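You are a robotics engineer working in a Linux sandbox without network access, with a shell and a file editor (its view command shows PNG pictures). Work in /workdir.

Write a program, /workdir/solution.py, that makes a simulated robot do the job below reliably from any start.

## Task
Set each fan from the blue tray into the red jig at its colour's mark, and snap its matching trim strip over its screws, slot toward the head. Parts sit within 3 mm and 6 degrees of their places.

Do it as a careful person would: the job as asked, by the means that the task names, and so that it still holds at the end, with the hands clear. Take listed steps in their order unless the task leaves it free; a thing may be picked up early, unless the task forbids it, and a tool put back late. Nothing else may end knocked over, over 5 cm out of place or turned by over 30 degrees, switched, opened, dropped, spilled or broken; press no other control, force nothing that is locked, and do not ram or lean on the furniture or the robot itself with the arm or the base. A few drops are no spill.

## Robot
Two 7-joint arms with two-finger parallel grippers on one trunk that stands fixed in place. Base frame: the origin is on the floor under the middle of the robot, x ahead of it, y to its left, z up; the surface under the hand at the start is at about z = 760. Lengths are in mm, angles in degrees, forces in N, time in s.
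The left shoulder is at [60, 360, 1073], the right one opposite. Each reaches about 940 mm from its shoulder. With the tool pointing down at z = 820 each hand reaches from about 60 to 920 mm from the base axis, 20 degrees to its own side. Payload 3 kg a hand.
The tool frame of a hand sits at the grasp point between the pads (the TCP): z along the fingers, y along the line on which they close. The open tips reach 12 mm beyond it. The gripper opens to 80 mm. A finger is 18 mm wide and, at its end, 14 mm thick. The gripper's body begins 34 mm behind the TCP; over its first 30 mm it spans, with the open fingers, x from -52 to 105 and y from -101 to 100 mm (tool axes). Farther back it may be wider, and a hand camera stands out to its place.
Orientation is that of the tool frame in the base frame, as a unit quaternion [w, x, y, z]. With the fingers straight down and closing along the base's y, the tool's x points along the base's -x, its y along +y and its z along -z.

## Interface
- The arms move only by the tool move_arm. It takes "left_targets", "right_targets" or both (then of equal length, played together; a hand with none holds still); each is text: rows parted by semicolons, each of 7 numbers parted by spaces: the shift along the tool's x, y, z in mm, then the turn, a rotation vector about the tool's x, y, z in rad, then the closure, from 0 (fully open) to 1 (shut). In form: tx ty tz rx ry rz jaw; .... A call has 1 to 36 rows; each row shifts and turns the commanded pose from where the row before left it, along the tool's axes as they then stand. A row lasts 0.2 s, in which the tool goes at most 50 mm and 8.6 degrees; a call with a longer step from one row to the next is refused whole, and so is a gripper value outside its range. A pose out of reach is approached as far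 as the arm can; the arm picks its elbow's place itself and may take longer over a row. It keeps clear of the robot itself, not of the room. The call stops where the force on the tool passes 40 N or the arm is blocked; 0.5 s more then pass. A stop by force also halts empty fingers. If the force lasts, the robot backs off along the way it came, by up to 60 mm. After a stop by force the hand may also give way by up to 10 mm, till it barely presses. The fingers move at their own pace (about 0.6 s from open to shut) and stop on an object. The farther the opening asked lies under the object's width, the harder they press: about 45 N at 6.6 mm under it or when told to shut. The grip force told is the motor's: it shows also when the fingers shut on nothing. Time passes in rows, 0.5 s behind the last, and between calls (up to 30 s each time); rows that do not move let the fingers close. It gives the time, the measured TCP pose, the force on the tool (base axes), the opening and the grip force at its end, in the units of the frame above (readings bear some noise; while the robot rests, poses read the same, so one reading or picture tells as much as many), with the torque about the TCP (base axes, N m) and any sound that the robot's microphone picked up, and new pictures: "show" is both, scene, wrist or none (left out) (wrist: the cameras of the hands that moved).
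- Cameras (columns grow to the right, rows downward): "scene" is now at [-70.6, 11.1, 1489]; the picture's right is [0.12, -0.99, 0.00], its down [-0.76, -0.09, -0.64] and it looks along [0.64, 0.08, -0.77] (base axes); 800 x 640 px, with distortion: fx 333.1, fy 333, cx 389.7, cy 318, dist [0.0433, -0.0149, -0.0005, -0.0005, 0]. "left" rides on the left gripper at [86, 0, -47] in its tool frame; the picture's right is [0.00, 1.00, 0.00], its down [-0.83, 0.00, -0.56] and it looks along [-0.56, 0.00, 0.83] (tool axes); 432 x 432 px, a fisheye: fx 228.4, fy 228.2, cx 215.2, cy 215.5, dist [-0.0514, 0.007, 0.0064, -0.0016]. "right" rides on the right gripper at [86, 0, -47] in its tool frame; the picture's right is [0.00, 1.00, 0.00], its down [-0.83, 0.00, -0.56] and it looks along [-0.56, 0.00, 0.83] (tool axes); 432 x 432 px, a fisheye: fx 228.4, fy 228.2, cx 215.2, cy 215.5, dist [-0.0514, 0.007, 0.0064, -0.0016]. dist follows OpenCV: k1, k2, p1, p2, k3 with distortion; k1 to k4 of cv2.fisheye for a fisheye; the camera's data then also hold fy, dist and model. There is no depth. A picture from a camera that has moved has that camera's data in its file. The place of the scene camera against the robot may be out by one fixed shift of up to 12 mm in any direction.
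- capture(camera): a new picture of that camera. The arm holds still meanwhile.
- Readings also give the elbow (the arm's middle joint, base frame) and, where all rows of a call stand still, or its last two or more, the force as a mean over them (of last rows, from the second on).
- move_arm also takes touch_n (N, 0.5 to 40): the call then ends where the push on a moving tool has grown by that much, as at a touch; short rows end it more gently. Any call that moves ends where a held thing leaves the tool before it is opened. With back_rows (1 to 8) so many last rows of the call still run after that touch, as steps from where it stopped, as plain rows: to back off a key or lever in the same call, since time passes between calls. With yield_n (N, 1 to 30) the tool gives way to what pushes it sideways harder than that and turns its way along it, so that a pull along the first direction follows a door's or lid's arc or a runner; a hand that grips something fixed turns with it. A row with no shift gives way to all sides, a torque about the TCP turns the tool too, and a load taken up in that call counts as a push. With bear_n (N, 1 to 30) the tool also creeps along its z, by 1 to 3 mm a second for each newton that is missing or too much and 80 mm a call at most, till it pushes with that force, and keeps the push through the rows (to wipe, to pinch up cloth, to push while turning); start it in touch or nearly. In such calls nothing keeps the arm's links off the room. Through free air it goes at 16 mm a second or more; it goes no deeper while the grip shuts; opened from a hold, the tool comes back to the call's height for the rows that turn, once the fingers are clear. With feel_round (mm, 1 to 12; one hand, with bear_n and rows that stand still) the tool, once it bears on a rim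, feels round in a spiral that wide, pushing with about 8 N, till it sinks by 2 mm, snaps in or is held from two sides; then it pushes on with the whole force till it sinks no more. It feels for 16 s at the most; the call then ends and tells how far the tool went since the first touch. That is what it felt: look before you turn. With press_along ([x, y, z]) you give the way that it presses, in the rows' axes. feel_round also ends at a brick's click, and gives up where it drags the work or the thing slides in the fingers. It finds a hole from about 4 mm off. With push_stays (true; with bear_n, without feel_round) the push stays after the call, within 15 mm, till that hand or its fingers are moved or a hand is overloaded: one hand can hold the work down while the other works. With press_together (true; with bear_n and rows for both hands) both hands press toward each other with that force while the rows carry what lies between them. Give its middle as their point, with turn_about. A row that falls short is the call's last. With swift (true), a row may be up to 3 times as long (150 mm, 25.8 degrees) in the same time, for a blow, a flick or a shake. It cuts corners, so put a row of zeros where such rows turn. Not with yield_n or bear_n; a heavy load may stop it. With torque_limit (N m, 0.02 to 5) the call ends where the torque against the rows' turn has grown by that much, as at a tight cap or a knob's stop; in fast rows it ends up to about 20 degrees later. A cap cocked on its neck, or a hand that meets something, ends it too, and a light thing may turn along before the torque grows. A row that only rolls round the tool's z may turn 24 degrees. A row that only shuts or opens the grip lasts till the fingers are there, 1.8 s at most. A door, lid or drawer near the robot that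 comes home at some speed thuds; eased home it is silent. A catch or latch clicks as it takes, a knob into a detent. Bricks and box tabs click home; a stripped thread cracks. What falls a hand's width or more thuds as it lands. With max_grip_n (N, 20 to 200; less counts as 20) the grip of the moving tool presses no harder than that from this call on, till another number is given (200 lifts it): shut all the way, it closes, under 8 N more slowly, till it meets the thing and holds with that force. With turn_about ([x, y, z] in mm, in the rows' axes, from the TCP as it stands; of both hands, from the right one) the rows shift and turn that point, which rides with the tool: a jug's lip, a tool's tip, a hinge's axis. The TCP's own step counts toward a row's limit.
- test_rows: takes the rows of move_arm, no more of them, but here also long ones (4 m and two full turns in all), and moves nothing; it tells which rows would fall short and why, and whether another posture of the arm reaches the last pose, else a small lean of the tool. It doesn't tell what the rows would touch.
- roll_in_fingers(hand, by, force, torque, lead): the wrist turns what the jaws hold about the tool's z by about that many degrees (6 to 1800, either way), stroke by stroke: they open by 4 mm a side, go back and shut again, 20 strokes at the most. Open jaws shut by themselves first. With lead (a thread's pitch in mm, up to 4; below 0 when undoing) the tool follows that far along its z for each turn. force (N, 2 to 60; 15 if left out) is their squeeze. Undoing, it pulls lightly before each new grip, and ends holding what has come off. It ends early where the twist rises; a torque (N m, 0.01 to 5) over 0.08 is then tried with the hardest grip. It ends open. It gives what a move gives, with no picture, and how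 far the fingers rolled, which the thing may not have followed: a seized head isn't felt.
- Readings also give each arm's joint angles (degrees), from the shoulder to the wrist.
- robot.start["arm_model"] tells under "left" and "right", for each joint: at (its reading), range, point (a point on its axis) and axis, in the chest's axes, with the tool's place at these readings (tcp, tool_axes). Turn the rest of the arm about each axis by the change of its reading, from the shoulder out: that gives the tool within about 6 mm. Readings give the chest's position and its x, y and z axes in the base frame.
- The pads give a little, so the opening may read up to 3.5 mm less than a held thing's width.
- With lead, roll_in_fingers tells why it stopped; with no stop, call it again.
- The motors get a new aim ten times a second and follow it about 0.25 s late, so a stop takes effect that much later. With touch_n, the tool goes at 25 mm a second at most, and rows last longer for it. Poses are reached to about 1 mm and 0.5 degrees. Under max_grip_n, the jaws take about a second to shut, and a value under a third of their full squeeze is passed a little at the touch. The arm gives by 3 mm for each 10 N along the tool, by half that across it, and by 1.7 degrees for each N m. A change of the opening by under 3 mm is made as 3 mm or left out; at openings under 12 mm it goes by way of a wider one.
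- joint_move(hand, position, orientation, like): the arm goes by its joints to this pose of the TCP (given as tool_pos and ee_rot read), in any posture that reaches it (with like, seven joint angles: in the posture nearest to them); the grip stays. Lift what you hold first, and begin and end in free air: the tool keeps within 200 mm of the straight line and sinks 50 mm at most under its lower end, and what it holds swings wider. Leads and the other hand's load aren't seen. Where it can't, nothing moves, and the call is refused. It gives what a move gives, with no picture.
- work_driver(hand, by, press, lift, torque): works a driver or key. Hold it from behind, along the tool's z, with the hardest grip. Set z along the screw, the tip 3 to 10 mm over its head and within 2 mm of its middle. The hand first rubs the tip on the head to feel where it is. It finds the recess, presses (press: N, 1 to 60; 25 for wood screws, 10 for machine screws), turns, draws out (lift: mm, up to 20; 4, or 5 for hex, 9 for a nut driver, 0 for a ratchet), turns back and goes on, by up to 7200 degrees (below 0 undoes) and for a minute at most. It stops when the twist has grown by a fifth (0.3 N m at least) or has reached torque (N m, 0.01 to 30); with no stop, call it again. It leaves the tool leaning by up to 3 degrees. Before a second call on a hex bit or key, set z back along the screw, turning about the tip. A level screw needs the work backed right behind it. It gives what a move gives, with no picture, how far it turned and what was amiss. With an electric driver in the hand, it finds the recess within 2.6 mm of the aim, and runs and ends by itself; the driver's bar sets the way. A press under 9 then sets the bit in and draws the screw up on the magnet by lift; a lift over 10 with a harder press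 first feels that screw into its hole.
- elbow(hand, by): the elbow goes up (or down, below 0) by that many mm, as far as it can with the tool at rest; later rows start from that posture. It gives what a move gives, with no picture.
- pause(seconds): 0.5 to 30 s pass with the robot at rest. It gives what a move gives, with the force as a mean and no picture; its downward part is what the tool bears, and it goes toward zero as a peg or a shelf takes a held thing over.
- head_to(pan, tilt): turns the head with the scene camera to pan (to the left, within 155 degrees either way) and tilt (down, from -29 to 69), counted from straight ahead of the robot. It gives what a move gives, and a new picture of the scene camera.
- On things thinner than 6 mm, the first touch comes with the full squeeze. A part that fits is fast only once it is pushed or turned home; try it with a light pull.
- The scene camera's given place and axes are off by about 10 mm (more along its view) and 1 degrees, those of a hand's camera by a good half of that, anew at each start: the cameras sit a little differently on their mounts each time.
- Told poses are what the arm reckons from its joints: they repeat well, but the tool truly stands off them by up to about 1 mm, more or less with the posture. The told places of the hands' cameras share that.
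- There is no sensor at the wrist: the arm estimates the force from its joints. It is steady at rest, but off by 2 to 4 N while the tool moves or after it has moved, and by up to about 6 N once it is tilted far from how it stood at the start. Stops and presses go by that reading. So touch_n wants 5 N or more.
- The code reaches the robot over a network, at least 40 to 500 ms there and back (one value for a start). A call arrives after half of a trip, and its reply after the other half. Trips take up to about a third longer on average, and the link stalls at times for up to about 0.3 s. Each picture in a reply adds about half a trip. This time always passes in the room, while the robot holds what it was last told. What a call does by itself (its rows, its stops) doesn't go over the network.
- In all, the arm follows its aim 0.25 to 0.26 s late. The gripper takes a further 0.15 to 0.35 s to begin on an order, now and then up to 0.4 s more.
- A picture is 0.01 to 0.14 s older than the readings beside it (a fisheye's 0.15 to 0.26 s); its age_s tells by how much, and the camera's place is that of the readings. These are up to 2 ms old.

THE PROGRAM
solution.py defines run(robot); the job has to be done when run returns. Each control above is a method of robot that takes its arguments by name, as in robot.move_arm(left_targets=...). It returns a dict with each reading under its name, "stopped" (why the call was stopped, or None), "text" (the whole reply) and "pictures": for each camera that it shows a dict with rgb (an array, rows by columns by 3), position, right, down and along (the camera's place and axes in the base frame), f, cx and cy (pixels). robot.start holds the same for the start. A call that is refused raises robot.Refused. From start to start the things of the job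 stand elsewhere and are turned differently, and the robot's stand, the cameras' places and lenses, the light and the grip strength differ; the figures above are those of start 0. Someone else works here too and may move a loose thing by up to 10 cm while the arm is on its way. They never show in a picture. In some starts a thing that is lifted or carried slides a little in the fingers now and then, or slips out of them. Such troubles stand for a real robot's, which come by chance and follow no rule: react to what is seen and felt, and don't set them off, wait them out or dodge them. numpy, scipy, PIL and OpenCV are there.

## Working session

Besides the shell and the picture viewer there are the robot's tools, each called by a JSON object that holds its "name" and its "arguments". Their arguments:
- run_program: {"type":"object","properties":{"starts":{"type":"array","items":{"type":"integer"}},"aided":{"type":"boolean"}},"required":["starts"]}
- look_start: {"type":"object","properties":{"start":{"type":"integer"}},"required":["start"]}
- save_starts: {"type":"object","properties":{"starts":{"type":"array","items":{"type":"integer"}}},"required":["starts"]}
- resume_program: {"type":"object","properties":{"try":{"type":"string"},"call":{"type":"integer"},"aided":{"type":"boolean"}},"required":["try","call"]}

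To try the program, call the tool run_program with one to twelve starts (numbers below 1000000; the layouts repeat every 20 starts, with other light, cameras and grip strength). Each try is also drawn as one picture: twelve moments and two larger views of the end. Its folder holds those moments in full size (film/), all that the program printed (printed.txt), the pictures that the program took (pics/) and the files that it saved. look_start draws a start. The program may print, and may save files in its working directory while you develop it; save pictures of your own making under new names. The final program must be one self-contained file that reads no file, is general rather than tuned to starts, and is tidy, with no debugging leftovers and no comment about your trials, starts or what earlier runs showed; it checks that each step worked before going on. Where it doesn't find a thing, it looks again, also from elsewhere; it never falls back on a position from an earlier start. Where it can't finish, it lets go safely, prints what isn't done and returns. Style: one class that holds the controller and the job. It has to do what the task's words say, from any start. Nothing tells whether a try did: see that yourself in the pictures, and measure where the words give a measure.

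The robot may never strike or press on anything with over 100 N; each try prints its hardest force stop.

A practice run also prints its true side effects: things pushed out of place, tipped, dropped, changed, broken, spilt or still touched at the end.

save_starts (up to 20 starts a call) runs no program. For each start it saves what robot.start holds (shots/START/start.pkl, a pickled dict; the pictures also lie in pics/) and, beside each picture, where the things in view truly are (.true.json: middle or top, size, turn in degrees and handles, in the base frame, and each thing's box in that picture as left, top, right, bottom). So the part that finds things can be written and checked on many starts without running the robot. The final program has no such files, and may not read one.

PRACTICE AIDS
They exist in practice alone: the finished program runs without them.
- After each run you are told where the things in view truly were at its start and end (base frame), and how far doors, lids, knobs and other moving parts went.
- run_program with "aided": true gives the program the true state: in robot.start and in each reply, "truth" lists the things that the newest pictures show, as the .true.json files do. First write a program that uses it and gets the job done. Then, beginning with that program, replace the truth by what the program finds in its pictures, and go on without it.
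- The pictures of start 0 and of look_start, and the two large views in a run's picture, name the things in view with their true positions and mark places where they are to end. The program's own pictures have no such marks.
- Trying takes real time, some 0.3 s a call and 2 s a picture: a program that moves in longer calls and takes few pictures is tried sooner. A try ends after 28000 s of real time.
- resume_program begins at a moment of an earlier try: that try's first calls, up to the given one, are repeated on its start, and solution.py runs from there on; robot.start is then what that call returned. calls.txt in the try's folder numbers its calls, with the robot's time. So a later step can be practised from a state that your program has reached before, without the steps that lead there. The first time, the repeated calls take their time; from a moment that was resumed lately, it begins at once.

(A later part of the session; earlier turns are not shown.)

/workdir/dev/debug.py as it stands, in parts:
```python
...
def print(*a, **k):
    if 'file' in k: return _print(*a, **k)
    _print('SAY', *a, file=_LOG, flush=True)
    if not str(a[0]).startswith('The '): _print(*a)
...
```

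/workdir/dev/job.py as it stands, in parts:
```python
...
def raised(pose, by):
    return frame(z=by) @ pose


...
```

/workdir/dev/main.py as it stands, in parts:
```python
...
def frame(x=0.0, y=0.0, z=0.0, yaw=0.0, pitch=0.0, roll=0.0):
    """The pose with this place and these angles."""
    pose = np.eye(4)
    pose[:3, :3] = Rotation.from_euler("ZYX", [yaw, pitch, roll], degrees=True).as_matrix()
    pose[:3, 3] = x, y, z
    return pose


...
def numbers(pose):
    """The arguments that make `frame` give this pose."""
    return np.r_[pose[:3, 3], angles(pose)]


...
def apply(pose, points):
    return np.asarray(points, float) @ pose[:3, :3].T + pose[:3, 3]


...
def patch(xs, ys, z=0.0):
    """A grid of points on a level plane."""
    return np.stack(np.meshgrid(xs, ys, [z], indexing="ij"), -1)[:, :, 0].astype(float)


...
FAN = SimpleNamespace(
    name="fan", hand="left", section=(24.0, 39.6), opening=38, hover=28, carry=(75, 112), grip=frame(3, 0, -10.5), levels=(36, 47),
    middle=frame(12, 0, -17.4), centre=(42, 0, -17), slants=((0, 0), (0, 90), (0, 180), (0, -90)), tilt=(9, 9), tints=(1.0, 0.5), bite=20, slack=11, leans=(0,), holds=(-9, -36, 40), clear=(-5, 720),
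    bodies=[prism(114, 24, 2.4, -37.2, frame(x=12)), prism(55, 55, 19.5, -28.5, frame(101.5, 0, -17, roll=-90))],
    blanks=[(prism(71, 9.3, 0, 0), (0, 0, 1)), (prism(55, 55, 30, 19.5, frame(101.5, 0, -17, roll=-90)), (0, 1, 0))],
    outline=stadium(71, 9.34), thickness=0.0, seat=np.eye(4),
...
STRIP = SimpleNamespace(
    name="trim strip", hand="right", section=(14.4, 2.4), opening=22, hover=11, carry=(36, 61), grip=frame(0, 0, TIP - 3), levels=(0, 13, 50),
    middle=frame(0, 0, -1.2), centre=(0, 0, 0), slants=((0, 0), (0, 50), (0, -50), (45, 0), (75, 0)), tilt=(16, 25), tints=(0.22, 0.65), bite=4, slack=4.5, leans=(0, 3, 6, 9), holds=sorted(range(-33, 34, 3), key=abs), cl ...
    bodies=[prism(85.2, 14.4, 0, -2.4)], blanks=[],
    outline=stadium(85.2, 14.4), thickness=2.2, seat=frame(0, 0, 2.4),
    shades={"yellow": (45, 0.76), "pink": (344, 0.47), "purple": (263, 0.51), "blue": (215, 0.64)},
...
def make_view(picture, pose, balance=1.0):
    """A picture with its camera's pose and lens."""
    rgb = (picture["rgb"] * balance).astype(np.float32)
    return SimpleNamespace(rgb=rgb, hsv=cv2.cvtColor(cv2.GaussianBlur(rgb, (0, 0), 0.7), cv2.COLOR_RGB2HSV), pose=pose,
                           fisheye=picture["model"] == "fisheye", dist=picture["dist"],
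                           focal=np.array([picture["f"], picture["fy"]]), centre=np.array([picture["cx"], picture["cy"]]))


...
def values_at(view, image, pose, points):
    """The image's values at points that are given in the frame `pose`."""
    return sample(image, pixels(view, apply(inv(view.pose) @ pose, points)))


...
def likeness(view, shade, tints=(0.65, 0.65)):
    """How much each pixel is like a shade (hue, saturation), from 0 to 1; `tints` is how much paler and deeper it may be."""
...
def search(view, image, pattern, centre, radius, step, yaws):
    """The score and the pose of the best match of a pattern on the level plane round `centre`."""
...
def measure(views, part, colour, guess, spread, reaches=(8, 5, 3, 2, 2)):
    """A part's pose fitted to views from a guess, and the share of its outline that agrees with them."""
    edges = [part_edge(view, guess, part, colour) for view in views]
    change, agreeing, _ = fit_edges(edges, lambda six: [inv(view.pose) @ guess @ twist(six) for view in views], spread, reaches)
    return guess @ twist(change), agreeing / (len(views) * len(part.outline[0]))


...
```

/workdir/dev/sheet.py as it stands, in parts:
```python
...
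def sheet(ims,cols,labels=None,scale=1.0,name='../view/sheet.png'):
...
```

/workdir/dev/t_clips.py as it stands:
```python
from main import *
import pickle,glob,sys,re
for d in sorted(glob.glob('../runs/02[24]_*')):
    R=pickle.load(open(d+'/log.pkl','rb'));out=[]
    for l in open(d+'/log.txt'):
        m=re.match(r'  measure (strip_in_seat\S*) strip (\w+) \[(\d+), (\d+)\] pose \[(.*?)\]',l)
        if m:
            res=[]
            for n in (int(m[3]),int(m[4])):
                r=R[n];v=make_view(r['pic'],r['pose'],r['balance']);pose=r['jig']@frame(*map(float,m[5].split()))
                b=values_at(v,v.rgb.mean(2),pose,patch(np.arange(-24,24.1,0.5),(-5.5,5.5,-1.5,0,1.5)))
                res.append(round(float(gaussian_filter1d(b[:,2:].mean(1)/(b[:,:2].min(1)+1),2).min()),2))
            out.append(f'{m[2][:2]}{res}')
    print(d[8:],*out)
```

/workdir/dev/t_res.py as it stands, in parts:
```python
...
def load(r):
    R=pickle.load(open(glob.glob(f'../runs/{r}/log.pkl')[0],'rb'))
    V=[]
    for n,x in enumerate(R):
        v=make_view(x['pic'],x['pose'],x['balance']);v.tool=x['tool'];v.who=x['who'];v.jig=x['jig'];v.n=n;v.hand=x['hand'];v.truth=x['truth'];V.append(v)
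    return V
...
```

{"name": "run_program", "arguments": {"starts": [66,67,68,69,70,71], "aided": true}}

```text
start 66: the program ran to its end; ended at 782 s after 432 calls; force stops 0; side effects: none; picture: runs/025_start66/film.png
truly, at the start (base frame, mm): pink tray fan middle [667.0, 345.0, 789.0], turned 4.0 degrees; blue tray fan middle [657.0, 493.0, 789.0], turned 4.0 degrees; yellow tray fan middle [671.0, 272.0, 789.0], turned 4.0 degrees; purple tray fan middle [662.0, 419.0, 789.0], turned 4.0 degrees; pink trim strip middle [645.0, -203.0, 777.0], turned 0.0 degrees; blue trim strip middle [645.0, -291.0, 777.0], turned 0.0 degrees; yellow trim strip middle [645.0, -159.0, 777.0], turned 0.0 degrees; purple trim strip middle [645.0, -247.0, 777.0], turned 0.0 degrees; carton flap middle [927.0, -60.0, 950.0], turned to -0.0 degrees (shut 0.0, open 150.0); fan tray middle [665.0, 383.0, 767.0], turned -86.0 degrees; fan carton middle [930.0, -60.0, 855.0], turned -90.0 degrees; carton flap middle [982.0, 50.0, 979.0], turned to 125.0 degrees (shut 0.0, open 150.0); batch card middle [870.0, -220.0, 760.0], turned -90.0 degrees; fan carton middle [930.0, 50.0, 855.0], turned -90.0 degrees
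truly, at the end (base frame, mm): pink tray fan middle [668.0, 164.0, 797.0], turned 0.0 degrees; blue tray fan middle [669.0, 88.0, 797.0], turned 0.0 degrees; yellow tray fan middle [668.0, 12.0, 797.0], turned 0.0 degrees; purple tray fan middle [668.0, -64.0, 797.0], turned 0.0 degrees; pink trim strip middle [627.0, 164.0, 813.0], turned 0.0 degrees; blue trim strip middle [628.0, 88.0, 813.0], turned 0.0 degrees; yellow trim strip middle [627.0, 12.0, 813.0], turned 0.0 degrees; purple trim strip middle [627.0, -64.0, 813.0], turned 0.0 degrees; fan tray middle [665.0, 383.0, 767.0], turned -86.0 degrees; trim strip middle [865.0, 365.0, 801.0], turned 0.0 degrees
truly, parts that move: carton flap turns from 0 (shut) to 150 (open) degrees: -0 at the start, -0 to -0 on the way, -0 at the end; carton flap turns from 0 (shut) to 150 (open) degrees: 125 at the start, 125 to 125 on the way, 125 at the end; fan head turns from 0 (shut) to 80 (open) degrees: 0 at the start, 0 to 0 on the way, 0 at the end; top pedestal drawer slides from 0 (shut) to 455 (open) mm: 0 at the start, 0 to 0 on the way, 0 at the end; carton flap turns from 0 (shut) to 150 (open) degrees: -0 at the start, -0 to 125 on the way, -0 at the end; fan impeller turns from 0 (shut) to 360 (open) degrees: 0 at the start, 0 to 0 on the way, 0 at the end; fan head turns from 0 (shut) to 80 (open) degrees: 0 at the start, 0 to 0 on the way, 0 at the end; fan head turns from 0 (shut) to 80 (open) degrees: 0 at the start, 0 to 0 on the way, 0 at the end

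start 67: the program ran to its end; ended at 814 s after 495 calls; force stops 0; side effects: none; picture: runs/025_start67/film.png
truly, at the start (base frame, mm): pink tray fan middle [571.0, 328.0, 789.0], turned 1.0 degrees; blue tray fan middle [567.0, 476.0, 789.0], turned 1.0 degrees; yellow tray fan middle [573.0, 254.0, 789.0], turned 1.0 degrees; purple tray fan middle [569.0, 402.0, 789.0], turned 1.0 degrees; pink trim strip middle [545.0, -253.0, 777.0], turned 0.0 degrees; blue trim strip middle [545.0, -341.0, 777.0], turned 0.0 degrees; yellow trim strip middle [545.0, -209.0, 777.0], turned 0.0 degrees; purple trim strip middle [545.0, -297.0, 777.0], turned 0.0 degrees; carton flap middle [827.0, -110.0, 950.0], turned to -0.0 degrees (shut 0.0, open 150.0); fan tray middle [571.0, 365.0, 767.0], turned -89.0 degrees; fan carton middle [830.0, -110.0, 855.0], turned -90.0 degrees; batch card middle [770.0, -270.0, 760.0], turned -90.0 degrees; carton flap middle [882.0, 0.0, 979.0], turned to 125.0 degrees (shut 0.0, open 150.0); trim strip middle [765.0, 315.0, 801.0], turned 0.0 degrees; fan carton middle [830.0, 0.0, 855.0], turned -90.0 degrees; trim strip middle [765.0, 140.0, 801.0], turned 0.0 degrees
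truly, at the end (base frame, mm): pink tray fan middle [569.0, 113.0, 797.0], turned 0.0 degrees; blue tray fan middle [568.0, 38.0, 797.0], turned 0.0 degrees; yellow tray fan middle [568.0, -38.0, 797.0], turned 0.0 degrees; purple tray fan middle [569.0, -114.0, 797.0], turned 0.0 degrees; pink trim strip middle [528.0, 113.0, 813.0], turned 0.0 degrees; blue trim strip middle [527.0, 38.0, 813.0], turned 0.0 degrees; yellow trim strip middle [527.0, -38.0, 813.0], turned -1.0 degrees; purple trim strip middle [527.0, -114.0, 813.0], turned 0.0 degrees; fan tray middle [571.0, 365.0, 767.0], turned -89.0 degrees; trim strip middle [765.0, 315.0, 801.0], turned 0.0 degrees; finished hand fan middle [776.0, 315.0, 783.0], turned 0.0 degrees; batch card middle [770.0, -270.0, 760.0], turned -90.0 degrees; carton flap middle [827.0, -110.0, 950.0], turned to -0.0 degrees (shut 0.0, open 150.0); trim strip middle [765.0, 140.0, 801.0], turned 0.0 degrees; battery cell middle [812.0, 564.0, 771.0], turned -158.0 degrees
truly, parts that move: carton flap turns from 0 (shut) to 150 (open) degrees: -0 at the start, -0 to -0 on the way, -0 at the end; carton flap turns from 0 (shut) to 150 (open) degrees: 125 at the start, 125 to 125 on the way, 125 at the end; fan head turns from 0 (shut) to 80 (open) degrees: 0 at the start, 0 to 0 on the way, 0 at the end; carton flap turns from 0 (shut) to 150 (open) degrees: -0 at the start, -0 to 125 on the way, -0 at the end; top pedestal drawer slides from 0 (shut) to 455 (open) mm: 0 at the start, 0 to 0 on the way, 0 at the end; fan impeller turns from 0 (shut) to 360 (open) degrees: 0 at the start, 0 to 0 on the way, 0 at the end; direction switch slides from 0 (shut) to 8 (open) mm: -0 at the start, -0 to -0 on the way, -0 at the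 end; fan head turns from 0 (shut) to 80 (open) degrees: 0 at the start, 0 to 0 on the way, 0 at the end

start 68: the program ran to its end; ended at 1056 s after 636 calls; force stops 0; side effects: none; picture: runs/025_start68/film.png
truly, at the start (base frame, mm): pink tray fan middle [561.0, 352.0, 789.0], turned 2.0 degrees; blue tray fan middle [556.0, 500.0, 789.0], turned 2.0 degrees; yellow tray fan middle [564.0, 278.0, 789.0], turned 2.0 degrees; purple tray fan middle [558.0, 426.0, 789.0], turned 2.0 degrees; pink trim strip middle [545.0, -253.0, 777.0], turned 0.0 degrees; blue trim strip middle [545.0, -341.0, 777.0], turned 0.0 degrees; yellow trim strip middle [545.0, -209.0, 777.0], turned 0.0 degrees; purple trim strip middle [545.0, -297.0, 777.0], turned 0.0 degrees; fan tray middle [561.0, 389.0, 767.0], turned -88.0 degrees; carton flap middle [827.0, -110.0, 950.0], turned to -0.0 degrees (shut 0.0, open 150.0); trim strip middle [765.0, 315.0, 801.0], turned 0.0 degrees; trim strip middle [765.0, 140.0, 801.0], turned 0.0 degrees; finished hand fan middle [776.0, 315.0, 783.0], turned 0.0 degrees; batch card middle [770.0, -270.0, 760.0], turned -90.0 degrees; fan carton middle [830.0, -110.0, 855.0], turned -90.0 degrees; finished hand fan middle [776.0, 140.0, 783.0], turned 0.0 degrees
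truly, at the end (base frame, mm): pink tray fan middle [568.0, 114.0, 797.0], turned 0.0 degrees; blue tray fan middle [568.0, 38.0, 797.0], turned 0.0 degrees; yellow tray fan middle [568.0, -38.0, 797.0], turned 1.0 degrees; purple tray fan middle [568.0, -114.0, 797.0], turned 0.0 degrees; pink trim strip middle [527.0, 114.0, 813.0], turned 0.0 degrees; blue trim strip middle [527.0, 38.0, 813.0], turned 0.0 degrees; yellow trim strip middle [527.0, -38.0, 813.0], turned 1.0 degrees; purple trim strip middle [527.0, -114.0, 813.0], turned 0.0 degrees; fan tray middle [561.0, 389.0, 767.0], turned -88.0 degrees; trim strip middle [765.0, 315.0, 801.0], turned 0.0 degrees; finished hand fan middle [776.0, 315.0, 783.0], turned 0.0 degrees; batch card middle [770.0, -270.0, 760.0], turned -90.0 degrees; carton flap middle [827.0, -110.0, 950.0], turned to -0.0 degrees (shut 0.0, open 150.0); trim strip middle [765.0, 140.0, 801.0], turned 0.0 degrees
truly, parts that move: carton flap turns from 0 (shut) to 150 (open) degrees: -0 at the start, -0 to 125 on the way, -0 at the end; carton flap turns from 0 (shut) to 150 (open) degrees: -0 at the start, -0 to -0 on the way, -0 at the end; carton flap turns from 0 (shut) to 150 (open) degrees: 125 at the start, 125 to 125 on the way, 125 at the end; fan head turns from 0 (shut) to 80 (open) degrees: 0 at the start, 0 to 0 on the way, 0 at the end; top pedestal drawer slides from 0 (shut) to 455 (open) mm: 0 at the start, 0 to 0 on the way, 0 at the end; fan impeller turns from 0 (shut) to 360 (open) degrees: 0 at the start, 0 to 0 on the way, 0 at the end; fan head turns from 0 (shut) to 80 (open) degrees: 0 at the start, 0 to 0 on the way, 0 at the end; fan head turns from 0 (shut) to 80 (open) degrees: 0 at the start,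 0 to 0 on the way, 0 at the end

start 69: the program ran to its end; ended at 852 s after 546 calls; force stops 0; side effects: none; picture: runs/025_start69/film.png
truly, at the start (base frame, mm): pink tray fan middle [615.0, 424.0, 789.0], turned 1.0 degrees; blue tray fan middle [612.0, 572.0, 789.0], turned 1.0 degrees; yellow tray fan middle [617.0, 350.0, 789.0], turned 1.0 degrees; purple tray fan middle [614.0, 498.0, 789.0], turned 1.0 degrees; pink trim strip middle [595.0, -153.0, 777.0], turned 0.0 degrees; blue trim strip middle [595.0, -241.0, 777.0], turned 0.0 degrees; yellow trim strip middle [595.0, -109.0, 777.0], turned 0.0 degrees; purple trim strip middle [595.0, -197.0, 777.0], turned 0.0 degrees; carton flap middle [877.0, -10.0, 950.0], turned to -0.0 degrees (shut 0.0, open 150.0); batch card middle [820.0, -170.0, 760.0], turned -90.0 degrees; fan tray middle [615.0, 461.0, 767.0], turned -89.0 degrees; fan carton middle [880.0, -10.0, 855.0], turned -90.0 degrees; trim strip middle [815.0, 415.0, 801.0], turned 0.0 degrees; fan carton middle [880.0, 100.0, 855.0], turned -90.0 degrees; carton flap middle [932.0, 100.0, 979.0], turned to 125.0 degrees (shut 0.0, open 150.0); finished hand fan middle [826.0, 415.0, 783.0], turned 0.0 degrees
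truly, at the end (base frame, mm): pink tray fan middle [618.0, 214.0, 797.0], turned 0.0 degrees; blue tray fan middle [618.0, 138.0, 797.0], turned 0.0 degrees; yellow tray fan middle [619.0, 62.0, 797.0], turned 0.0 degrees; purple tray fan middle [618.0, -14.0, 797.0], turned 0.0 degrees; pink trim strip middle [577.0, 214.0, 813.0], turned 0.0 degrees; blue trim strip middle [577.0, 138.0, 813.0], turned 0.0 degrees; yellow trim strip middle [578.0, 62.0, 813.0], turned 0.0 degrees; purple trim strip middle [577.0, -14.0, 813.0], turned 0.0 degrees; fan tray middle [616.0, 463.0, 767.0], turned -89.0 degrees; trim strip middle [815.0, 415.0, 801.0], turned 0.0 degrees; finished hand fan middle [826.0, 415.0, 783.0], turned 0.0 degrees; batch card middle [820.0, -170.0, 760.0], turned -90.0 degrees
truly, parts that move: carton flap turns from 0 (shut) to 150 (open) degrees: -0 at the start, -0 to -0 on the way, -0 at the end; carton flap turns from 0 (shut) to 150 (open) degrees: 125 at the start, 125 to 125 on the way, 125 at the end; fan head turns from 0 (shut) to 80 (open) degrees: 0 at the start, 0 to 0 on the way, 0 at the end; carton flap turns from 0 (shut) to 150 (open) degrees: -0 at the start, -0 to 125 on the way, -0 at the end; top pedestal drawer slides from 0 (shut) to 455 (open) mm: 0 at the start, 0 to 0 on the way, 0 at the end; fan impeller turns from 0 (shut) to 360 (open) degrees: 0 at the start, 0 to 0 on the way, 0 at the end; direction switch slides from 0 (shut) to 8 (open) mm: -0 at the start, -0 to -0 on the way, -0 at the end; fan head turns from 0 (shut) to 80 (open) degrees: 0 at the start, 0 to 0 on the way, 0 at the end

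start 70: the program ran to its end; ended at 1345 s after 677 calls; force stops 0; side effects: none; picture: runs/025_start70/film.png
truly, at the start (base frame, mm): pink tray fan middle [609.0, 349.0, 789.0], turned 2.0 degrees; blue tray fan middle [603.0, 497.0, 789.0], turned 2.0 degrees; yellow tray fan middle [612.0, 275.0, 789.0], turned 2.0 degrees; purple tray fan middle [606.0, 423.0, 789.0], turned 2.0 degrees; pink trim strip middle [595.0, -253.0, 777.0], turned 0.0 degrees; blue trim strip middle [595.0, -341.0, 777.0], turned 0.0 degrees; yellow trim strip middle [595.0, -209.0, 777.0], turned 0.0 degrees; purple trim strip middle [595.0, -297.0, 777.0], turned 0.0 degrees; fan tray middle [608.0, 386.0, 767.0], turned -88.0 degrees; trim strip middle [815.0, 315.0, 801.0], turned 0.0 degrees; carton flap middle [877.0, -110.0, 950.0], turned to -0.0 degrees (shut 0.0, open 150.0); finished hand fan middle [826.0, 315.0, 783.0], turned 0.0 degrees; trim strip middle [815.0, 140.0, 801.0], turned 0.0 degrees; finished hand fan middle [826.0, 140.0, 783.0], turned 0.0 degrees; fan carton middle [880.0, -110.0, 855.0], turned -90.0 degrees
truly, at the end (base frame, mm): pink tray fan middle [619.0, 114.0, 797.0], turned 0.0 degrees; blue tray fan middle [618.0, 38.0, 797.0], turned 0.0 degrees; yellow tray fan middle [618.0, -38.0, 797.0], turned 0.0 degrees; purple tray fan middle [618.0, -114.0, 797.0], turned 0.0 degrees; pink trim strip middle [578.0, 114.0, 813.0], turned 0.0 degrees; blue trim strip middle [577.0, 38.0, 813.0], turned 0.0 degrees; yellow trim strip middle [577.0, -38.0, 813.0], turned 0.0 degrees; purple trim strip middle [577.0, -114.0, 813.0], turned 0.0 degrees; fan tray middle [608.0, 386.0, 767.0], turned -88.0 degrees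; trim strip middle [815.0, 315.0, 801.0], turned 0.0 degrees; finished hand fan middle [826.0, 315.0, 783.0], turned 0.0 degrees; batch card middle [820.0, -270.0, 760.0], turned -90.0 degrees
truly, parts that move: carton flap turns from 0 (shut) to 150 (open) degrees: -0 at the start, -0 to 125 on the way, -0 at the end; carton flap turns from 0 (shut) to 150 (open) degrees: -0 at the start, -0 to -0 on the way, -0 at the end; carton flap turns from 0 (shut) to 150 (open) degrees: 125 at the start, 125 to 125 on the way, 125 at the end; fan head turns from 0 (shut) to 80 (open) degrees: 0 at the start, 0 to 40 on the way, 0 at the end; top pedestal drawer slides from 0 (shut) to 455 (open) mm: 0 at the start, 0 to 0 on the way, 0 at the end; fan impeller turns from 0 (shut) to 360 (open) degrees: 0 at the start, 0 to 0 on the way, 0 at the end; fan button slides from 0 (shut) to 1 (open) mm: -0 at the start, -0 to -0 on the way, -0 at the end; fan head turns from 0 (shut) to 80 (open) degrees: 0 at the start, 0 to 0 on the way, 0 at the end

start 71: the program ran to its end; ended at 882 s after 537 calls; force stops 0; side effects: none; picture: runs/025_start71/film.png
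truly, at the start (base frame, mm): pink tray fan middle [564.0, 267.0, 789.0], turned 0.0 degrees; blue tray fan middle [563.0, 415.0, 789.0], turned 0.0 degrees; yellow tray fan middle [565.0, 193.0, 789.0], turned 0.0 degrees; purple tray fan middle [564.0, 341.0, 789.0], turned 0.0 degrees; pink trim strip middle [545.0, -303.0, 777.0], turned 0.0 degrees; blue trim strip middle [545.0, -391.0, 777.0], turned 0.0 degrees; yellow trim strip middle [545.0, -259.0, 777.0], turned 0.0 degrees; purple trim strip middle [545.0, -347.0, 777.0], turned 0.0 degrees; carton flap middle [827.0, -160.0, 950.0], turned to -0.0 degrees (shut 0.0, open 150.0); trim strip middle [765.0, 265.0, 801.0], turned 0.0 degrees; fan tray middle [565.0, 304.0, 767.0], turned -90.0 degrees; fan carton middle [830.0, -160.0, 855.0], turned -90.0 degrees; batch card middle [770.0, -320.0, 760.0], turned -90.0 degrees; finished hand fan middle [776.0, 265.0, 783.0], turned 0.0 degrees; carton flap middle [882.0, -50.0, 979.0], turned to 125.0 degrees (shut 0.0, open 150.0); fan carton middle [830.0, -50.0, 855.0], turned -90.0 degrees
truly, at the end (base frame, mm): pink tray fan middle [569.0, 64.0, 797.0], turned 0.0 degrees; blue tray fan middle [569.0, -12.0, 797.0], turned 0.0 degrees; yellow tray fan middle [569.0, -88.0, 797.0], turned 0.0 degrees; purple tray fan middle [568.0, -164.0, 797.0], turned 0.0 degrees; pink trim strip middle [528.0, 64.0, 813.0], turned 0.0 degrees; blue trim strip middle [528.0, -12.0, 813.0], turned 0.0 degrees; yellow trim strip middle [528.0, -88.0, 813.0], turned -1.0 degrees; purple trim strip middle [527.0, -164.0, 813.0], turned 0.0 degrees; fan tray middle [565.0, 304.0, 767.0], turned -90.0 degrees; trim strip middle [765.0, 265.0, 801.0], turned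 0.0 degrees; finished hand fan middle [776.0, 265.0, 783.0], turned 0.0 degrees; batch card middle [770.0, -320.0, 760.0], turned -90.0 degrees; trim strip middle [765.0, 90.0, 801.0], turned 0.0 degrees; carton flap middle [827.0, -160.0, 950.0], turned to -0.0 degrees (shut 0.0, open 150.0); battery cell middle [812.0, 514.0, 771.0], turned -158.0 degrees; handle shell middle [817.0, 500.0, 766.0], turned -68.0 degrees
truly, parts that move: carton flap turns from 0 (shut) to 150 (open) degrees: -0 at the start, -0 to -0 on the way, -0 at the end; carton flap turns from 0 (shut) to 150 (open) degrees: 125 at the start, 125 to 125 on the way, 125 at the end; fan head turns from 0 (shut) to 80 (open) degrees: 0 at the start, 0 to 0 on the way, 0 at the end; carton flap turns from 0 (shut) to 150 (open) degrees: -0 at the start, -0 to 125 on the way, -0 at the end; top pedestal drawer slides from 0 (shut) to 455 (open) mm: 0 at the start, 0 to 0 on the way, 0 at the end; fan impeller turns from 0 (shut) to 360 (open) degrees: 0 at the start, 0 to 0 on the way, 0 at the end; fan head turns from 0 (shut) to 80 (open) degrees: 0 at the start, 0 to 0 on the way, 0 at the end; fan head turns from 0 (shut) to 80 (open) degrees: 0 at the start, 0 to 0 on the way, 0 at the end
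Not done: the yellow fan has no strip snapped on.
```

```bash
cd /workdir/dev; python dg.py '025*'
```

```text
== 025_start66
  pink fan: stopped in row 6 (left hand): the held thing left the tool.
    id 17 -64 290 45 3 1 0
  blue strip: stopped in row 29 (right hand): the held thing left the to
    id 51 -16 -82 14 90 5 2
DROP strip purple at [ -20. -114. 69. 45.] 90
  purple strip: practice drop.
  unwind left [31, -20, -41, 140, -16, 57, 1] [-4, -15, -7, 140, -2, 55,
    id 93 -19 -121 53 62 0 1
== 025_start67
DROP fan blue at [-17. 189. 102. -90.] 30
  blue fan: practice drop.
    id 33 -21 274 69 -93 38 -179
  blue fan: it lay upside down and had to be turned over.
  unwind right [50, -27, -52, 140, -25, 59, 14] [10, -17, -15, 141, -5, 
    id 39 -26 39 11 -1 -1 -179
  unwind left [-79, 73, 77, 135, 29, 41, -33] [-1, -16, -4, 141, -1, 55,
  blue fan: it lay upside down and had to be turned over.
  unwind right [45, -25, -48, 140, -22, 58, 12] [11, -17, -15, 141, -5, 
    id 45 -25 38 47 0 0 0
DROP strip purple at [ -15. -182. 46. 90.] 92
  purple strip: practice drop.
    id 95 -14 -209 5 90 0 6
    id 101 110 -276 0 90 0 -21
== 025_start68
    id 14 -33 350 38 2 -3 1
DROP strip pink at [-14. -78. 44. 90.] 29
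  pink strip: practice drop.
    id 32 -15 -121 15 93 -15 1
    id 38 109 -275 0 90 0 2
DROP fan yellow at [-18. 39. 101. -90.] 67
  yellow fan: practice drop.
    id 67 None
    id 73 -62 276 45 0 1 0
DROP strip yellow at [ -17. -106. 45. 90.] 88
  yellow strip: practice drop.
  unwind left [42, -23, -45, 140, -19, 58, 10] [-1, -16, -4, 141, -1, 55
    id 91 -16 -122 15 91 -15 1
    id 97 111 -274 -1 90 0 -14
DROP fan purple at [-17. 12. 101. -90.] 110
  purple fan: practice drop.
    id 110 None
    id 113 None
    id 116 None
    id 122 -74 422 45 3 1 0
DROP strip purple at [ -17. -114. 70. 90.] 138
  purple strip: practice drop.
    id 141 -9 -155 24 101 -44 -3
    id 147 110 -274 -1 89 0 1
== 025_start69
DROP strip pink at [-27. 115. 71. -0.] 24
  pink strip: practice drop.
DROP strip blue at [ -10. -341. 44. 15.] 39
  blue strip: practice drop.
    id 42 -9 -342 13 0 0 -10
DROP fan yellow at [-17. -30. 103. -90.] 55
  yellow fan: practice drop.
    id 58 -45 18 78 -85 11 89
  yellow fan: stopped in row 21 (left hand): the held thing left the too
    id 64 -14 436 82 33 -7 2
DROP strip yellow at [-14. -60. 70. 90.] 80
  yellow strip: practice drop.
    id 83 -15 -104 17 90 0 1
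    id 89 109 -275 -1 90 0 2
  yellow strip: its place could not be measured.
    id 97 74 -357 -2 94 0 4
DROP fan purple at [-16. 180. 101. -90.] 110
  purple fan: practice drop.
    id 113 -21 280 36 -83 -2 -4
  unwind left [26, -18, -42, 138, -14, 56, -7] [-17, -13, 0, 138, 0, 55,
== 025_start70
DROP fan pink at [-19. 345. 102. -75.] 14
  pink fan: practice drop.
    id 17 -34 362 49 -71 -21 1
    id 23 -5 732 34 -90 -4 -2
DROP strip pink at [-24. 114. 70. 15.] 39
  pink strip: practice drop.
    id 44 -53 73 3 -179 0 0
    id 50 -81 74 3 -178 0 10
    id 56 110 -276 -5 90 0 4
  unwind right [-40, 33, 38, 120, 73, 77, -54] [0, -16, -5, 141, -2, 55,
  pink strip: it lay upside down and had to be turned over.
  unwind left [34, -20, -37, 141, -15, 56, 6] [-1, -16, -4, 141, -1, 55,
DROP fan blue at [-16. 393. 101. -90.] 67
  blue fan: practice drop.
    id 70 -29 408 82 -80 24 0
    id 76 -5 734 34 -89 -4 -3
DROP strip blue at [ -17. -125. 45. 90.] 91
  blue strip: practice drop.
    id 94 -16 -168 12 90 5 6
DROP strip yellow at [-17. -38. 69. 91.] 117
  yellow strip: practice drop.
    id 120 -46 -208 9 0 -16 4
    id 126 110 -276 0 90 0 1
DROP strip purple at [ -18. -114. 69. 75.] 149
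  purple strip: practice drop.
  unwind left [34, -20, -37, 141, -15, 56, 7] [-1, -16, -4, 141, -2, 55,
    id 152 -15 -122 51 89 0 3
== 025_start71
    id 14 -30 316 37 0 -3 1
DROP fan blue at [-31. 459. 101. 61.] 36
  blue fan: practice drop.
    id 39 -41 464 38 1 -3 0
DROP strip yellow at [ -16. -208. 45. 90.] 70
  yellow strip: practice drop.
  unwind left [44, -22, -41, 140, -17, 58, 15] [-3, -16, 4, 141, 2, 55, 
    id 73 -3 -217 5 71 0 43
    id 79 -7 -224 5 84 0 43
    id 85 -7 -233 6 88 0 42
    id 91 -5 -238 6 89 0 41
  yellow strip: it does not come to lie upright.
    id 97 1 -232 4 86 0 4
DROP fan purple at [-16. 289. 101. -90.] 110
  purple fan: practice drop.
    id 113 -7 381 38 -107 -4 -3
  Not done: the yellow fan has no strip snapped on.
```

```bash
cd /workdir/dev; grep -E 'strip_in_seat.*pose|snap' ../runs/025_start71/log.txt | cut -c1-230; python - <<'E'
s=open('t_clips.py').read().replace('02[24]_*','025_*')
exec(s)
E
sed -n '/id.*\[73/,/does not come/p' ../runs/025_start71/log.txt | grep -E 'nudge' | cut -c1-200
```

```text
  measure strip_in_seat<lay_strip<fit_strip strip pink [30, 31] pose [-25.07 114.83  51.02   0.12   0.58  -0.09] vs guess [-0.13  0.55  0.32 -0.21  0.58 -0.09] 0.94
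#86 t=203.8 r press [-35.1 115.   61.5] F=[-0.3, 0.2, 1.4] w=0.0 err [-0.1  0.8 13.8 -0.1 -0.2  0.4] stopped in row 18 (right hand): the force on the tool changed by as mu ['heard: snap'] q=[37, 33, 6, 111, -6, 36, 46]
  measure strip_in_seat<lay_strip<fit_strip strip blue [55, 56] pose [-25.02  37.98  50.92  -0.15   0.76  -0.23] vs guess [ 0.03  0.38  0.22 -0.15  0.76 -0.23] 0.99
#159 t=374.7 r press [-34.1  39.6  61.6] F=[-1.0, 0.8, 1.9] w=0.0 err [ 0.9  2.  13.9  0.1 -0.4  0.1] stopped in row 18 (right hand): the force on the tool changed by as mu ['heard: snap'] q=[40, 27, -2, 122, 2, 32, 36]
  measure strip_in_seat<lay_strip<fit_strip strip yellow [104, 105] pose [-24.93 -38.09  51.48  -0.87   1.11  -0.25] vs guess [ 0.58 -0.16  0.78 -0.93  1.11 -0.25] 0.72
#297 t=682.9 r press [-35.3 -37.4  61.3] F=[-1.7, 2.1, 2.6] w=0.0 err [ 0.2  0.5 13.6  0.  -0.2  0. ] stopped in row 15 (right hand): the force on the tool changed by as mu ['heard: snap'] q=[13, 22, 16, 130, -13, 28, 40]
  measure strip_in_seat<lay_strip<fit_strip strip purple [129, 130] pose [ -25.58 -113.33   51.55    0.11    1.02    0.02] vs guess [ 0.17  0.42  0.85 -0.11  1.02  0.02] 0.96
#369 t=848.2 r press [ -35.6 -113.5   61.3] F=[0.0, 2.0, 3.6] w=0.0 err [ 0.1  0.3 13.6  0.1  0.2 -0.2] stopped in row 17 (right hand): the force on the tool changed by as mu ['heard: snap'] q=[14, 18, 9, 137, -7, 25, 28]
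  measure strip_in_seat strip purple [131, 132] pose [ -26.   -113.33   50.48    0.09    1.52   -0.08] vs guess [-0.25  0.43 -0.22 -0.13  1.52 -0.08] 0.87
  measure strip_in_seat strip yellow [133, 134] pose [-25.42 -37.74  49.32  -1.09   0.69  -0.03] vs guess [ 0.08  0.19 -1.38 -1.15  0.69 -0.03] 0.58
  measure strip_in_seat strip blue [135, 136] pose [-25.18  38.45  50.68  -0.41   1.49  -0.17] vs guess [-0.13  0.85 -0.02 -0.41  1.49 -0.17] 0.88
  measure strip_in_seat strip pink [137, 138] pose [-25.05 114.84  50.35  -0.06   1.49  -0.01] vs guess [-0.12  0.57 -0.35 -0.39  1.49 -0.01] 0.72
SAY Not done: the yellow fan has no strip snapped on.
025_start66 pi[0.99, 1.0] bl[0.99, 1.01] ye[0.99, 1.02] pu[0.99, 1.02] pu[1.0, 0.99] ye[1.0, 0.96] bl[1.0, 0.98] pi[1.01, 0.97]
025_start67 pi[1.0, 1.01] bl[0.98, 1.0] ye[0.98, 1.01] pu[0.98, 1.04] pu[1.0, 0.99] ye[0.99, 0.98] bl[1.0, 0.97] pi[1.01, 0.93]
025_start68 pi[1.0, 1.02] bl[0.99, 1.0] ye[0.98, 1.03] pu[0.99, 0.99] pu[1.0, 0.98] ye[1.0, 0.99] bl[1.01, 0.98] pi[1.0, 0.97]
025_start69 pi[0.99, 1.01] bl[0.99, 1.03] ye[0.98, 1.0] pu[0.99, 1.04] pu[1.02, 1.0] ye[1.01, 0.98] bl[1.01, 0.98] pi[1.0, 0.99]
025_start70 pi[0.98, 0.81] pi[1.0, 0.97] bl[0.99, 1.0] ye[0.98, 1.02] pu[0.99, 1.02] pu[1.0, 0.96] ye[1.01, 0.98] bl[1.0, 0.97] pi[1.02, 0.99]
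025_start71 pi[1.0, 1.02] bl[0.99, 1.03] ye[0.99, 1.02] pu[0.99, 1.01] pu[0.99, 0.99] ye[0.99, 1.01] bl[0.99, 0.99] pi[0.99, 1.0]
#214 t=505.4 r nudge [  -8.7 -240.    20.7] F=[-0.7, 7.9, 9.0] w=0.0 err [-0.3  2.2 -0.8 -0.5 -0.2  0.1]   q=[-5, 23, 10, 140, -17, 15, -73]
#230 t=542.7 r nudge [  -9.8 -245.6   20.4] F=[-2.9, 9.2, 7.4] w=0.0 err [-0.   2.  -1.4  0.5 -0.1  0.3]   q=[-10, 24, 13, 141, -27, 11, -60]
#246 t=577.7 r nudge [  -6.6 -222.7   21.4] F=[-2.2, 7.7, 8.6] w=0.0 err [ 0.5  2.2 -0.6 -0.3 -0.6 -0.1]   q=[-8, 24, 16, 137, -19, 20, 23]
#262 t=611.2 r nudge [  -4.6 -209.5   15.8] F=[-0.2, -0.2, 8.7] w=0.0 err [ 1.8 -0.7 -6.8 -0.3 -0.2 -0. ]   q=[2, 25, 6, 140, -30, 7, 41]
```

```bash
cd /workdir; ls shots | head -30 | tr '\n' ' '; python - <<'E'
import json,glob
f=sorted(glob.glob('/workdir/shots/0/**/*scene*.true.json',recursive=True))[0]
t=json.load(open(f))
print(type(t))
for x in (t if isinstance(t,list) else t.get('things',t)): print({k:v for k,v in x.items() if k!='box'})
E
cd dev; grep -E 'detect survey' ../runs/02[25]_*/log.txt | grep None | cut -c1-120
```

```text
0 1 10 11 12 13 14 15 16 17 18 19 2 3 4 5 6 7 8 9 <class 'dict'>
{'name': 'pink tray fan', 'centre': [502.0, 347.0, 789.0], 'size': [174.0, 61.0, 57.0], 'yaw': 1.0, 'tilt': 3, 'foot_top_z': [755.0, 823.0]}
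{'name': 'blue tray fan', 'centre': [499.0, 495.0, 789.0], 'size': [174.0, 61.0, 57.0], 'yaw': 1.0, 'tilt': 3, 'foot_top_z': [755.0, 823.0]}
{'name': 'yellow tray fan', 'centre': [504.0, 273.0, 789.0], 'size': [174.0, 61.0, 57.0], 'yaw': 1.0, 'tilt': 3, 'foot_top_z': [755.0, 823.0]}
{'name': 'purple tray fan', 'centre': [500.0, 421.0, 789.0], 'size': [174.0, 61.0, 57.0], 'yaw': 1.0, 'tilt': 3, 'foot_top_z': [755.0, 823.0]}
{'name': 'pink trim strip', 'centre': [495.0, -253.0, 777.0], 'size': [85.0, 14.0, 7.0], 'yaw': 0.0, 'tilt': 0, 'foot_top_z': [773.0, 780.0]}
{'name': 'blue trim strip', 'centre': [495.0, -341.0, 777.0], 'size': [85.0, 14.0, 7.0], 'yaw': 0.0, 'tilt': 0, 'foot_top_z': [773.0, 780.0]}
{'name': 'yellow trim strip', 'centre': [495.0, -209.0, 777.0], 'size': [85.0, 14.0, 7.0], 'yaw': 0.0, 'tilt': 0, 'foot_top_z': [773.0, 780.0]}
{'name': 'purple trim strip', 'centre': [495.0, -297.0, 777.0], 'size': [85.0, 14.0, 7.0], 'yaw': 0.0, 'tilt': 0, 'foot_top_z': [773.0, 780.0]}
{'name': 'carton flap', 'centre': [777.0, -110.0, 950.0], 'moves': 'turns', 'axis': [0.0, 1.0, 0.0], 'pivot': [812.0, -110.0, 950.0], 'now': -0.0, 'shut_open': [0.0, 150.0]}
{'name': 'trim strip', 'centre': [715.0, 315.0, 801.0], 'size': [85.0, 14.0, 2.0], 'yaw': 0.0, 'tilt': 3, 'foot_top_z': [798.0, 805.0]}
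{'name': 'trim strip', 'centre': [715.0, 140.0, 801.0], 'size': [85.0, 14.0, 2.0], 'yaw': 0.0, 'tilt': 3, 'foot_top_z': [798.0, 805.0]}
{'name': 'fan carton', 'centre': [780.0, -110.0, 855.0], 'size': [68.0, 64.0, 190.0], 'yaw': -90.0, 'tilt': 0, 'foot_top_z': [760.0, 950.0]}
{'name': 'finished hand fan', 'centre': [726.0, 315.0, 783.0], 'size': [113.0, 24.0, 40.0], 'yaw': 0.0, 'tilt': 3, 'foot_top_z': [760.0, 806.0]}
{'name': 'fan tray', 'centre': [502.0, 384.0, 767.0], 'size': [310.0, 210.0, 14.0], 'yaw': -89.0, 'tilt': 0, 'foot_top_z': [760.0, 774.0]}
{'name': 'finished hand fan', 'centre': [726.0, 140.0, 783.0], 'size': [113.0, 24.0, 40.0], 'yaw': 0.0, 'tilt': 3, 'foot_top_z': [760.0, 806.0]}
{'name': 'batch card', 'centre': [720.0, -270.0, 760.0], 'size': [127.0, 76.0, 0.0], 'yaw': -90.0, 'tilt': 0, 'foot_top_z': [760.0, 760.0]}
../runs/025_start68/log.txt:  detect survey<pick<set_fan fan pink 10 None
../runs/025_start71/log.txt:  detect survey<pick<set_fan fan pink 10 None
```

```bash
cd /workdir/dev; cat > t_sv.py <<'E'
from main import *
import pickle,glob,sys,re
ims=[]
for d in ('025_start68','025_start71'):
    R=pickle.load(open(f'../runs/{d}/log.pkl','rb'));r=R[10];v=make_view(r['pic'],r['pose'],r['balance'])
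    c=apply(r['jig'],(0,320,0));part=FAN
    image=likeness(v,part.shades['pink']);so=v.rgb.mean(2)+1;im2=image*(so/cv2.dilate(so,np.ones((11,11))))**2
    for h in r['jig'][2,3]+np.array(part.levels):
        s,g=search(v,im2,part.pattern,(*c[:2],h),260,1.5,range(-88,92,4));p,sh=measure([v],part,'pink',g,(4,4,8,1,3,4),(4,3,2,2));print(d,round(s,2),numbers(inv(r['jig'])@g).round(),round(sh,2))
    ims.append(np.hstack([v.rgb,np.dstack([image*255]*3),np.dstack([im2*255]*3)]))
cv2.imwrite('../view/sheet.png',np.clip(np.vstack(ims),0,255).astype(np.uint8)[...,::-1])
E
python t_sv.py; grep -E 'pink' ../runs/025_start68/log.txt | head -8 | cut -c1-200
```

```text
025_start68 0.22 [-33. 349.  37.   4.   0.   0.] 1.0
025_start68 0.15 [-43. 162.  47.  -0.   0.   0.] 0.65
025_start71 0.24 [-29. 314.  36.  -0.   0.   0.] 0.96
025_start71 0.2 [ -5. 300.  47.  -0.   0.   0.] 0.57
  detect survey<pick<set_fan fan pink 10 None
  locate fan pink [11, 12, 13] round [ 42. 320.  26.] 150 [ -32.11  351.73   -4.99   -2.92   -6.16 -176.16] 0.36
  identify fan pink [11, 12, 13] round [ 42. 320.  26.] 150 [-33.02 349.95  37.78   1.89  -3.26  -1.28]
  locate fan pink [14, 15, 16] round [ 10. 351.  26.] 50 [-33.31 348.87  33.09   3.02  -6.38   3.36] 0.54
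  identify fan pink [14, 15, 16] round [ 10. 351.  26.] 50 [-33.08 350.14  37.6    1.96  -3.32   0.8 ]
  detect approach<pick<set_fan fan pink 17 [-33.42 350.33  37.28   2.05  -4.05   0.21]
  measure approach<pick<set_fan fan pink [17, 18] pose [-33.24 350.45  37.01   2.02  -3.51   0.35] vs guess [ 0.16  0.11 -0.29 -0.04  0.54  0.25] 1.0
  held take<pick<set_fan fan pink vs guess [0.11 0.38 0.34 0.03 0.45 0.03]
```

View /workdir/view/sheet.png

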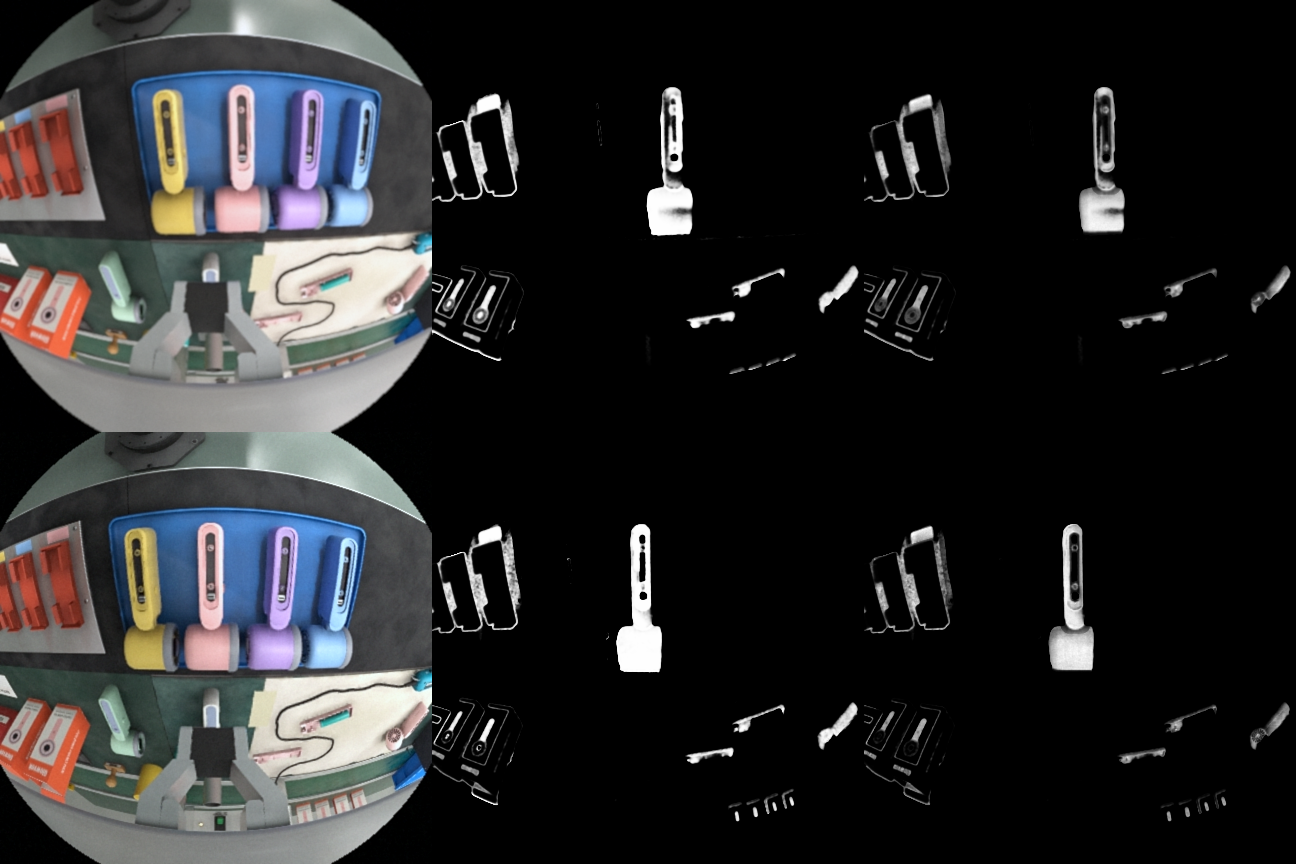

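```bash
cd /workdir/dev; cat > t_sv.py <<'E'
from main import *
import pickle,glob,sys,re
for d in sorted(glob.glob('../runs/02[25]_*')):
    R=pickle.load(open(d+'/log.pkl','rb'));out=[]
    for l in open(d+'/log.txt'):
        m=re.match(r'  detect survey\S* fan (\w+) (\d+) ',l)
        if not m: continue
        r=R[int(m[2])];v=make_view(r['pic'],r['pose'],r['balance']);c=apply(r['jig'],(0,320,0));res=[]
        for tints in ((0.65,0.65),(1.0,0.5),(1.0,0.65)):
            image=likeness(v,FAN.shades[m[1]],tints);so=v.rgb.mean(2)+1;im2=image*(so/cv2.dilate(so,np.ones((11,11))))**2
            res.append(round(search(v,im2,FAN.pattern,(*c[:2],r['jig'][2,3]+36),260,1.5,range(-88,92,4))[0],2))
        out.append(f'{m[1][:2]}{res}')
    print(d[8:],*out)
E
python t_sv.py
cat > t_clips.py <<'E'
from main import *
import pickle,glob,sys,re
for d in sorted(glob.glob('../runs/02[245]_*')):
    R=pickle.load(open(d+'/log.pkl','rb'));out=[];seats={}
    for l in open(d+'/log.txt'):
        m=re.match(r'  measure (strip_in_seat|fan_in_nest<fit_strip)\S* (strip|fan) (\w+) \[(\d+), (\d+)\] pose \[(.*?)\]',l)
        if m:
            if m[2]=='fan': p=np.array(list(map(float,m[6].split())));seats[m[3]]=frame(p[0],p[1],47.3+2.4,p[3])
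            if m[3] not in seats: continue
            V=[make_view(R[n]['pic'],R[n]['pose'],R[n]['balance']) for n in (int(m[4]),int(m[5]))];seat=raised(R[int(m[4])]['jig']@seats[m[3]],1)
            pose,share=measure(V,STRIP,m[3],seat,(3,2,2,.5,2,3));v=V[1]
            b=values_at(v,v.rgb.mean(2),seat,patch(np.arange(-24,24.1,0.5),(-5.5,5.5,-1.5,0,1.5)))
            out.append(('E' if m[2]=='fan' else 's')+f"{int(100*share)}/{int(100*gaussian_filter1d(b[:,2:].mean(1)/(b[:,:2].min(1)+1),2).min())}")
    print(d[8:],*out)
E
python t_clips.py
```

```text
022_start60 pi[0.34, 0.41, 0.41] bl[0.56, 0.54, 0.55] ye[0.6, 0.58, 0.58] pu[0.49, 0.45, 0.45]
022_start61 pi[0.56, 0.54, 0.55] bl[0.57, 0.56, 0.57] ye[0.63, 0.61, 0.61] pu[0.57, 0.52, 0.52]
022_start62 pi[0.61, 0.59, 0.59] bl[0.49, 0.47, 0.48] ye[0.56, 0.54, 0.54] pu[0.57, 0.54, 0.54]
022_start63 pi[0.61, 0.6, 0.6] bl[0.57, 0.56, 0.57] ye[0.64, 0.63, 0.63] pu[0.6, 0.56, 0.56]
022_start64 pi[0.58, 0.56, 0.56] bl[0.56, 0.55, 0.55] ye[0.64, 0.65, 0.65] pu[0.52, 0.48, 0.48]
022_start65 pi[0.36, 0.43, 0.43] bl[0.58, 0.56, 0.56] ye[0.62, 0.61, 0.61] pu[0.59, 0.54, 0.54]
025_start66 pi[0.43, 0.55, 0.55] bl[0.6, 0.58, 0.58] ye[0.62, 0.61, 0.61] pu[0.64, 0.59, 0.59]
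025_start67 pi[0.52, 0.57, 0.57] bl[0.54, 0.53, 0.54] ye[0.68, 0.67, 0.67] pu[0.54, 0.51, 0.51]
025_start68 pi[0.22, 0.26, 0.26] bl[0.58, 0.56, 0.57] ye[0.61, 0.6, 0.6] pu[0.56, 0.51, 0.51]
025_start69 pi[0.47, 0.53, 0.53] bl[0.55, 0.54, 0.55] ye[0.66, 0.65, 0.65] pu[0.61, 0.57, 0.57]
025_start70 pi[0.5, 0.5, 0.5] bl[0.5, 0.49, 0.5] ye[0.67, 0.65, 0.65] pu[0.55, 0.52, 0.52]
025_start71 pi[0.24, 0.27, 0.27] bl[0.54, 0.53, 0.54] ye[0.63, 0.61, 0.61] pu[0.56, 0.52, 0.52]Traceback (most recent call last):
  File "/workdir/dev/t_clips.py", line 10, in <module>
    V=[make_view(R[n]['pic'],R[n]['pose'],R[n]['balance']) for n in (int(m[4]),int(m[5]))];seat=raised(R[int(m[4])]['jig']@seats[m[3]],1)
                                                                                                ^^^^^^
NameError: name 'raised' is not defined
```

```bash
cd /workdir/dev; sed -i '1a raised=lambda p,b: frame(z=b)@p' t_clips.py; python t_clips.py
```

```text
022_start60 E28/21 s99/101 E44/25 s100/101 E50/23 s96/103 E41/24 s99/102 s84/98 s86/96 s83/98 s84/97
022_start61 E41/20 s100/100 E48/22 s100/102 E47/18 s100/99 E47/15 s100/100 s86/99 s86/97 s86/100 s85/98
022_start62 E37/22 s97/100 E50/17 s99/101 E50/22 s99/98 E47/15 s100/99 s84/98 s86/98 s85/98 s77/101
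022_start63 E35/21 s98/101 E46/13 s98/102 E49/17 s99/103 E41/16 s100/102 s83/95 s84/96 s85/97 s85/96
022_start64 E41/27 s97/101 E33/27 s99/98 E13/25 s93/101 E40/25 s98/101 s85/99 s86/100 s85/98 s69/100
022_start65 E27/23 s94/99 E49/22 s99/100 E39/21 s99/100 E48/18 s95/102 s86/99 s86/96 s86/97 s82/98
024_start60
024_start62
025_start66 E38/22 s98/99 E48/20 s99/104 E48/19 s93/101 E51/21 s98/101 s85/98 s81/96 s85/99 s85/97
025_start67 E26/23 s100/100 E51/27 s99/99 E36/24 s100/102 E48/26 s100/105 s86/100 s81/99 s82/97 s83/93
025_start68 E15/28 s100/101 E49/32 s100/99 E50/23 s99/102 E47/22 s100/101 s83/100 s83/98 s83/96 s83/102
025_start69 E33/16 s99/101 E51/12 s98/102 E48/17 s100/100 E48/17 s100/103 s84/99 s85/98 s82/95 s87/99
025_start70 E40/23 s41/20 s93/98 E47/22 s98/101 E48/18 s98/102 E49/24 s98/101 s84/99 s85/97 s83/94 s83/98
025_start71 E69/28 s93/101 E40/26 s98/102 E27/25 s72/101 E43/25 s96/101 s86/98 s58/97 s87/104 s71/99
```

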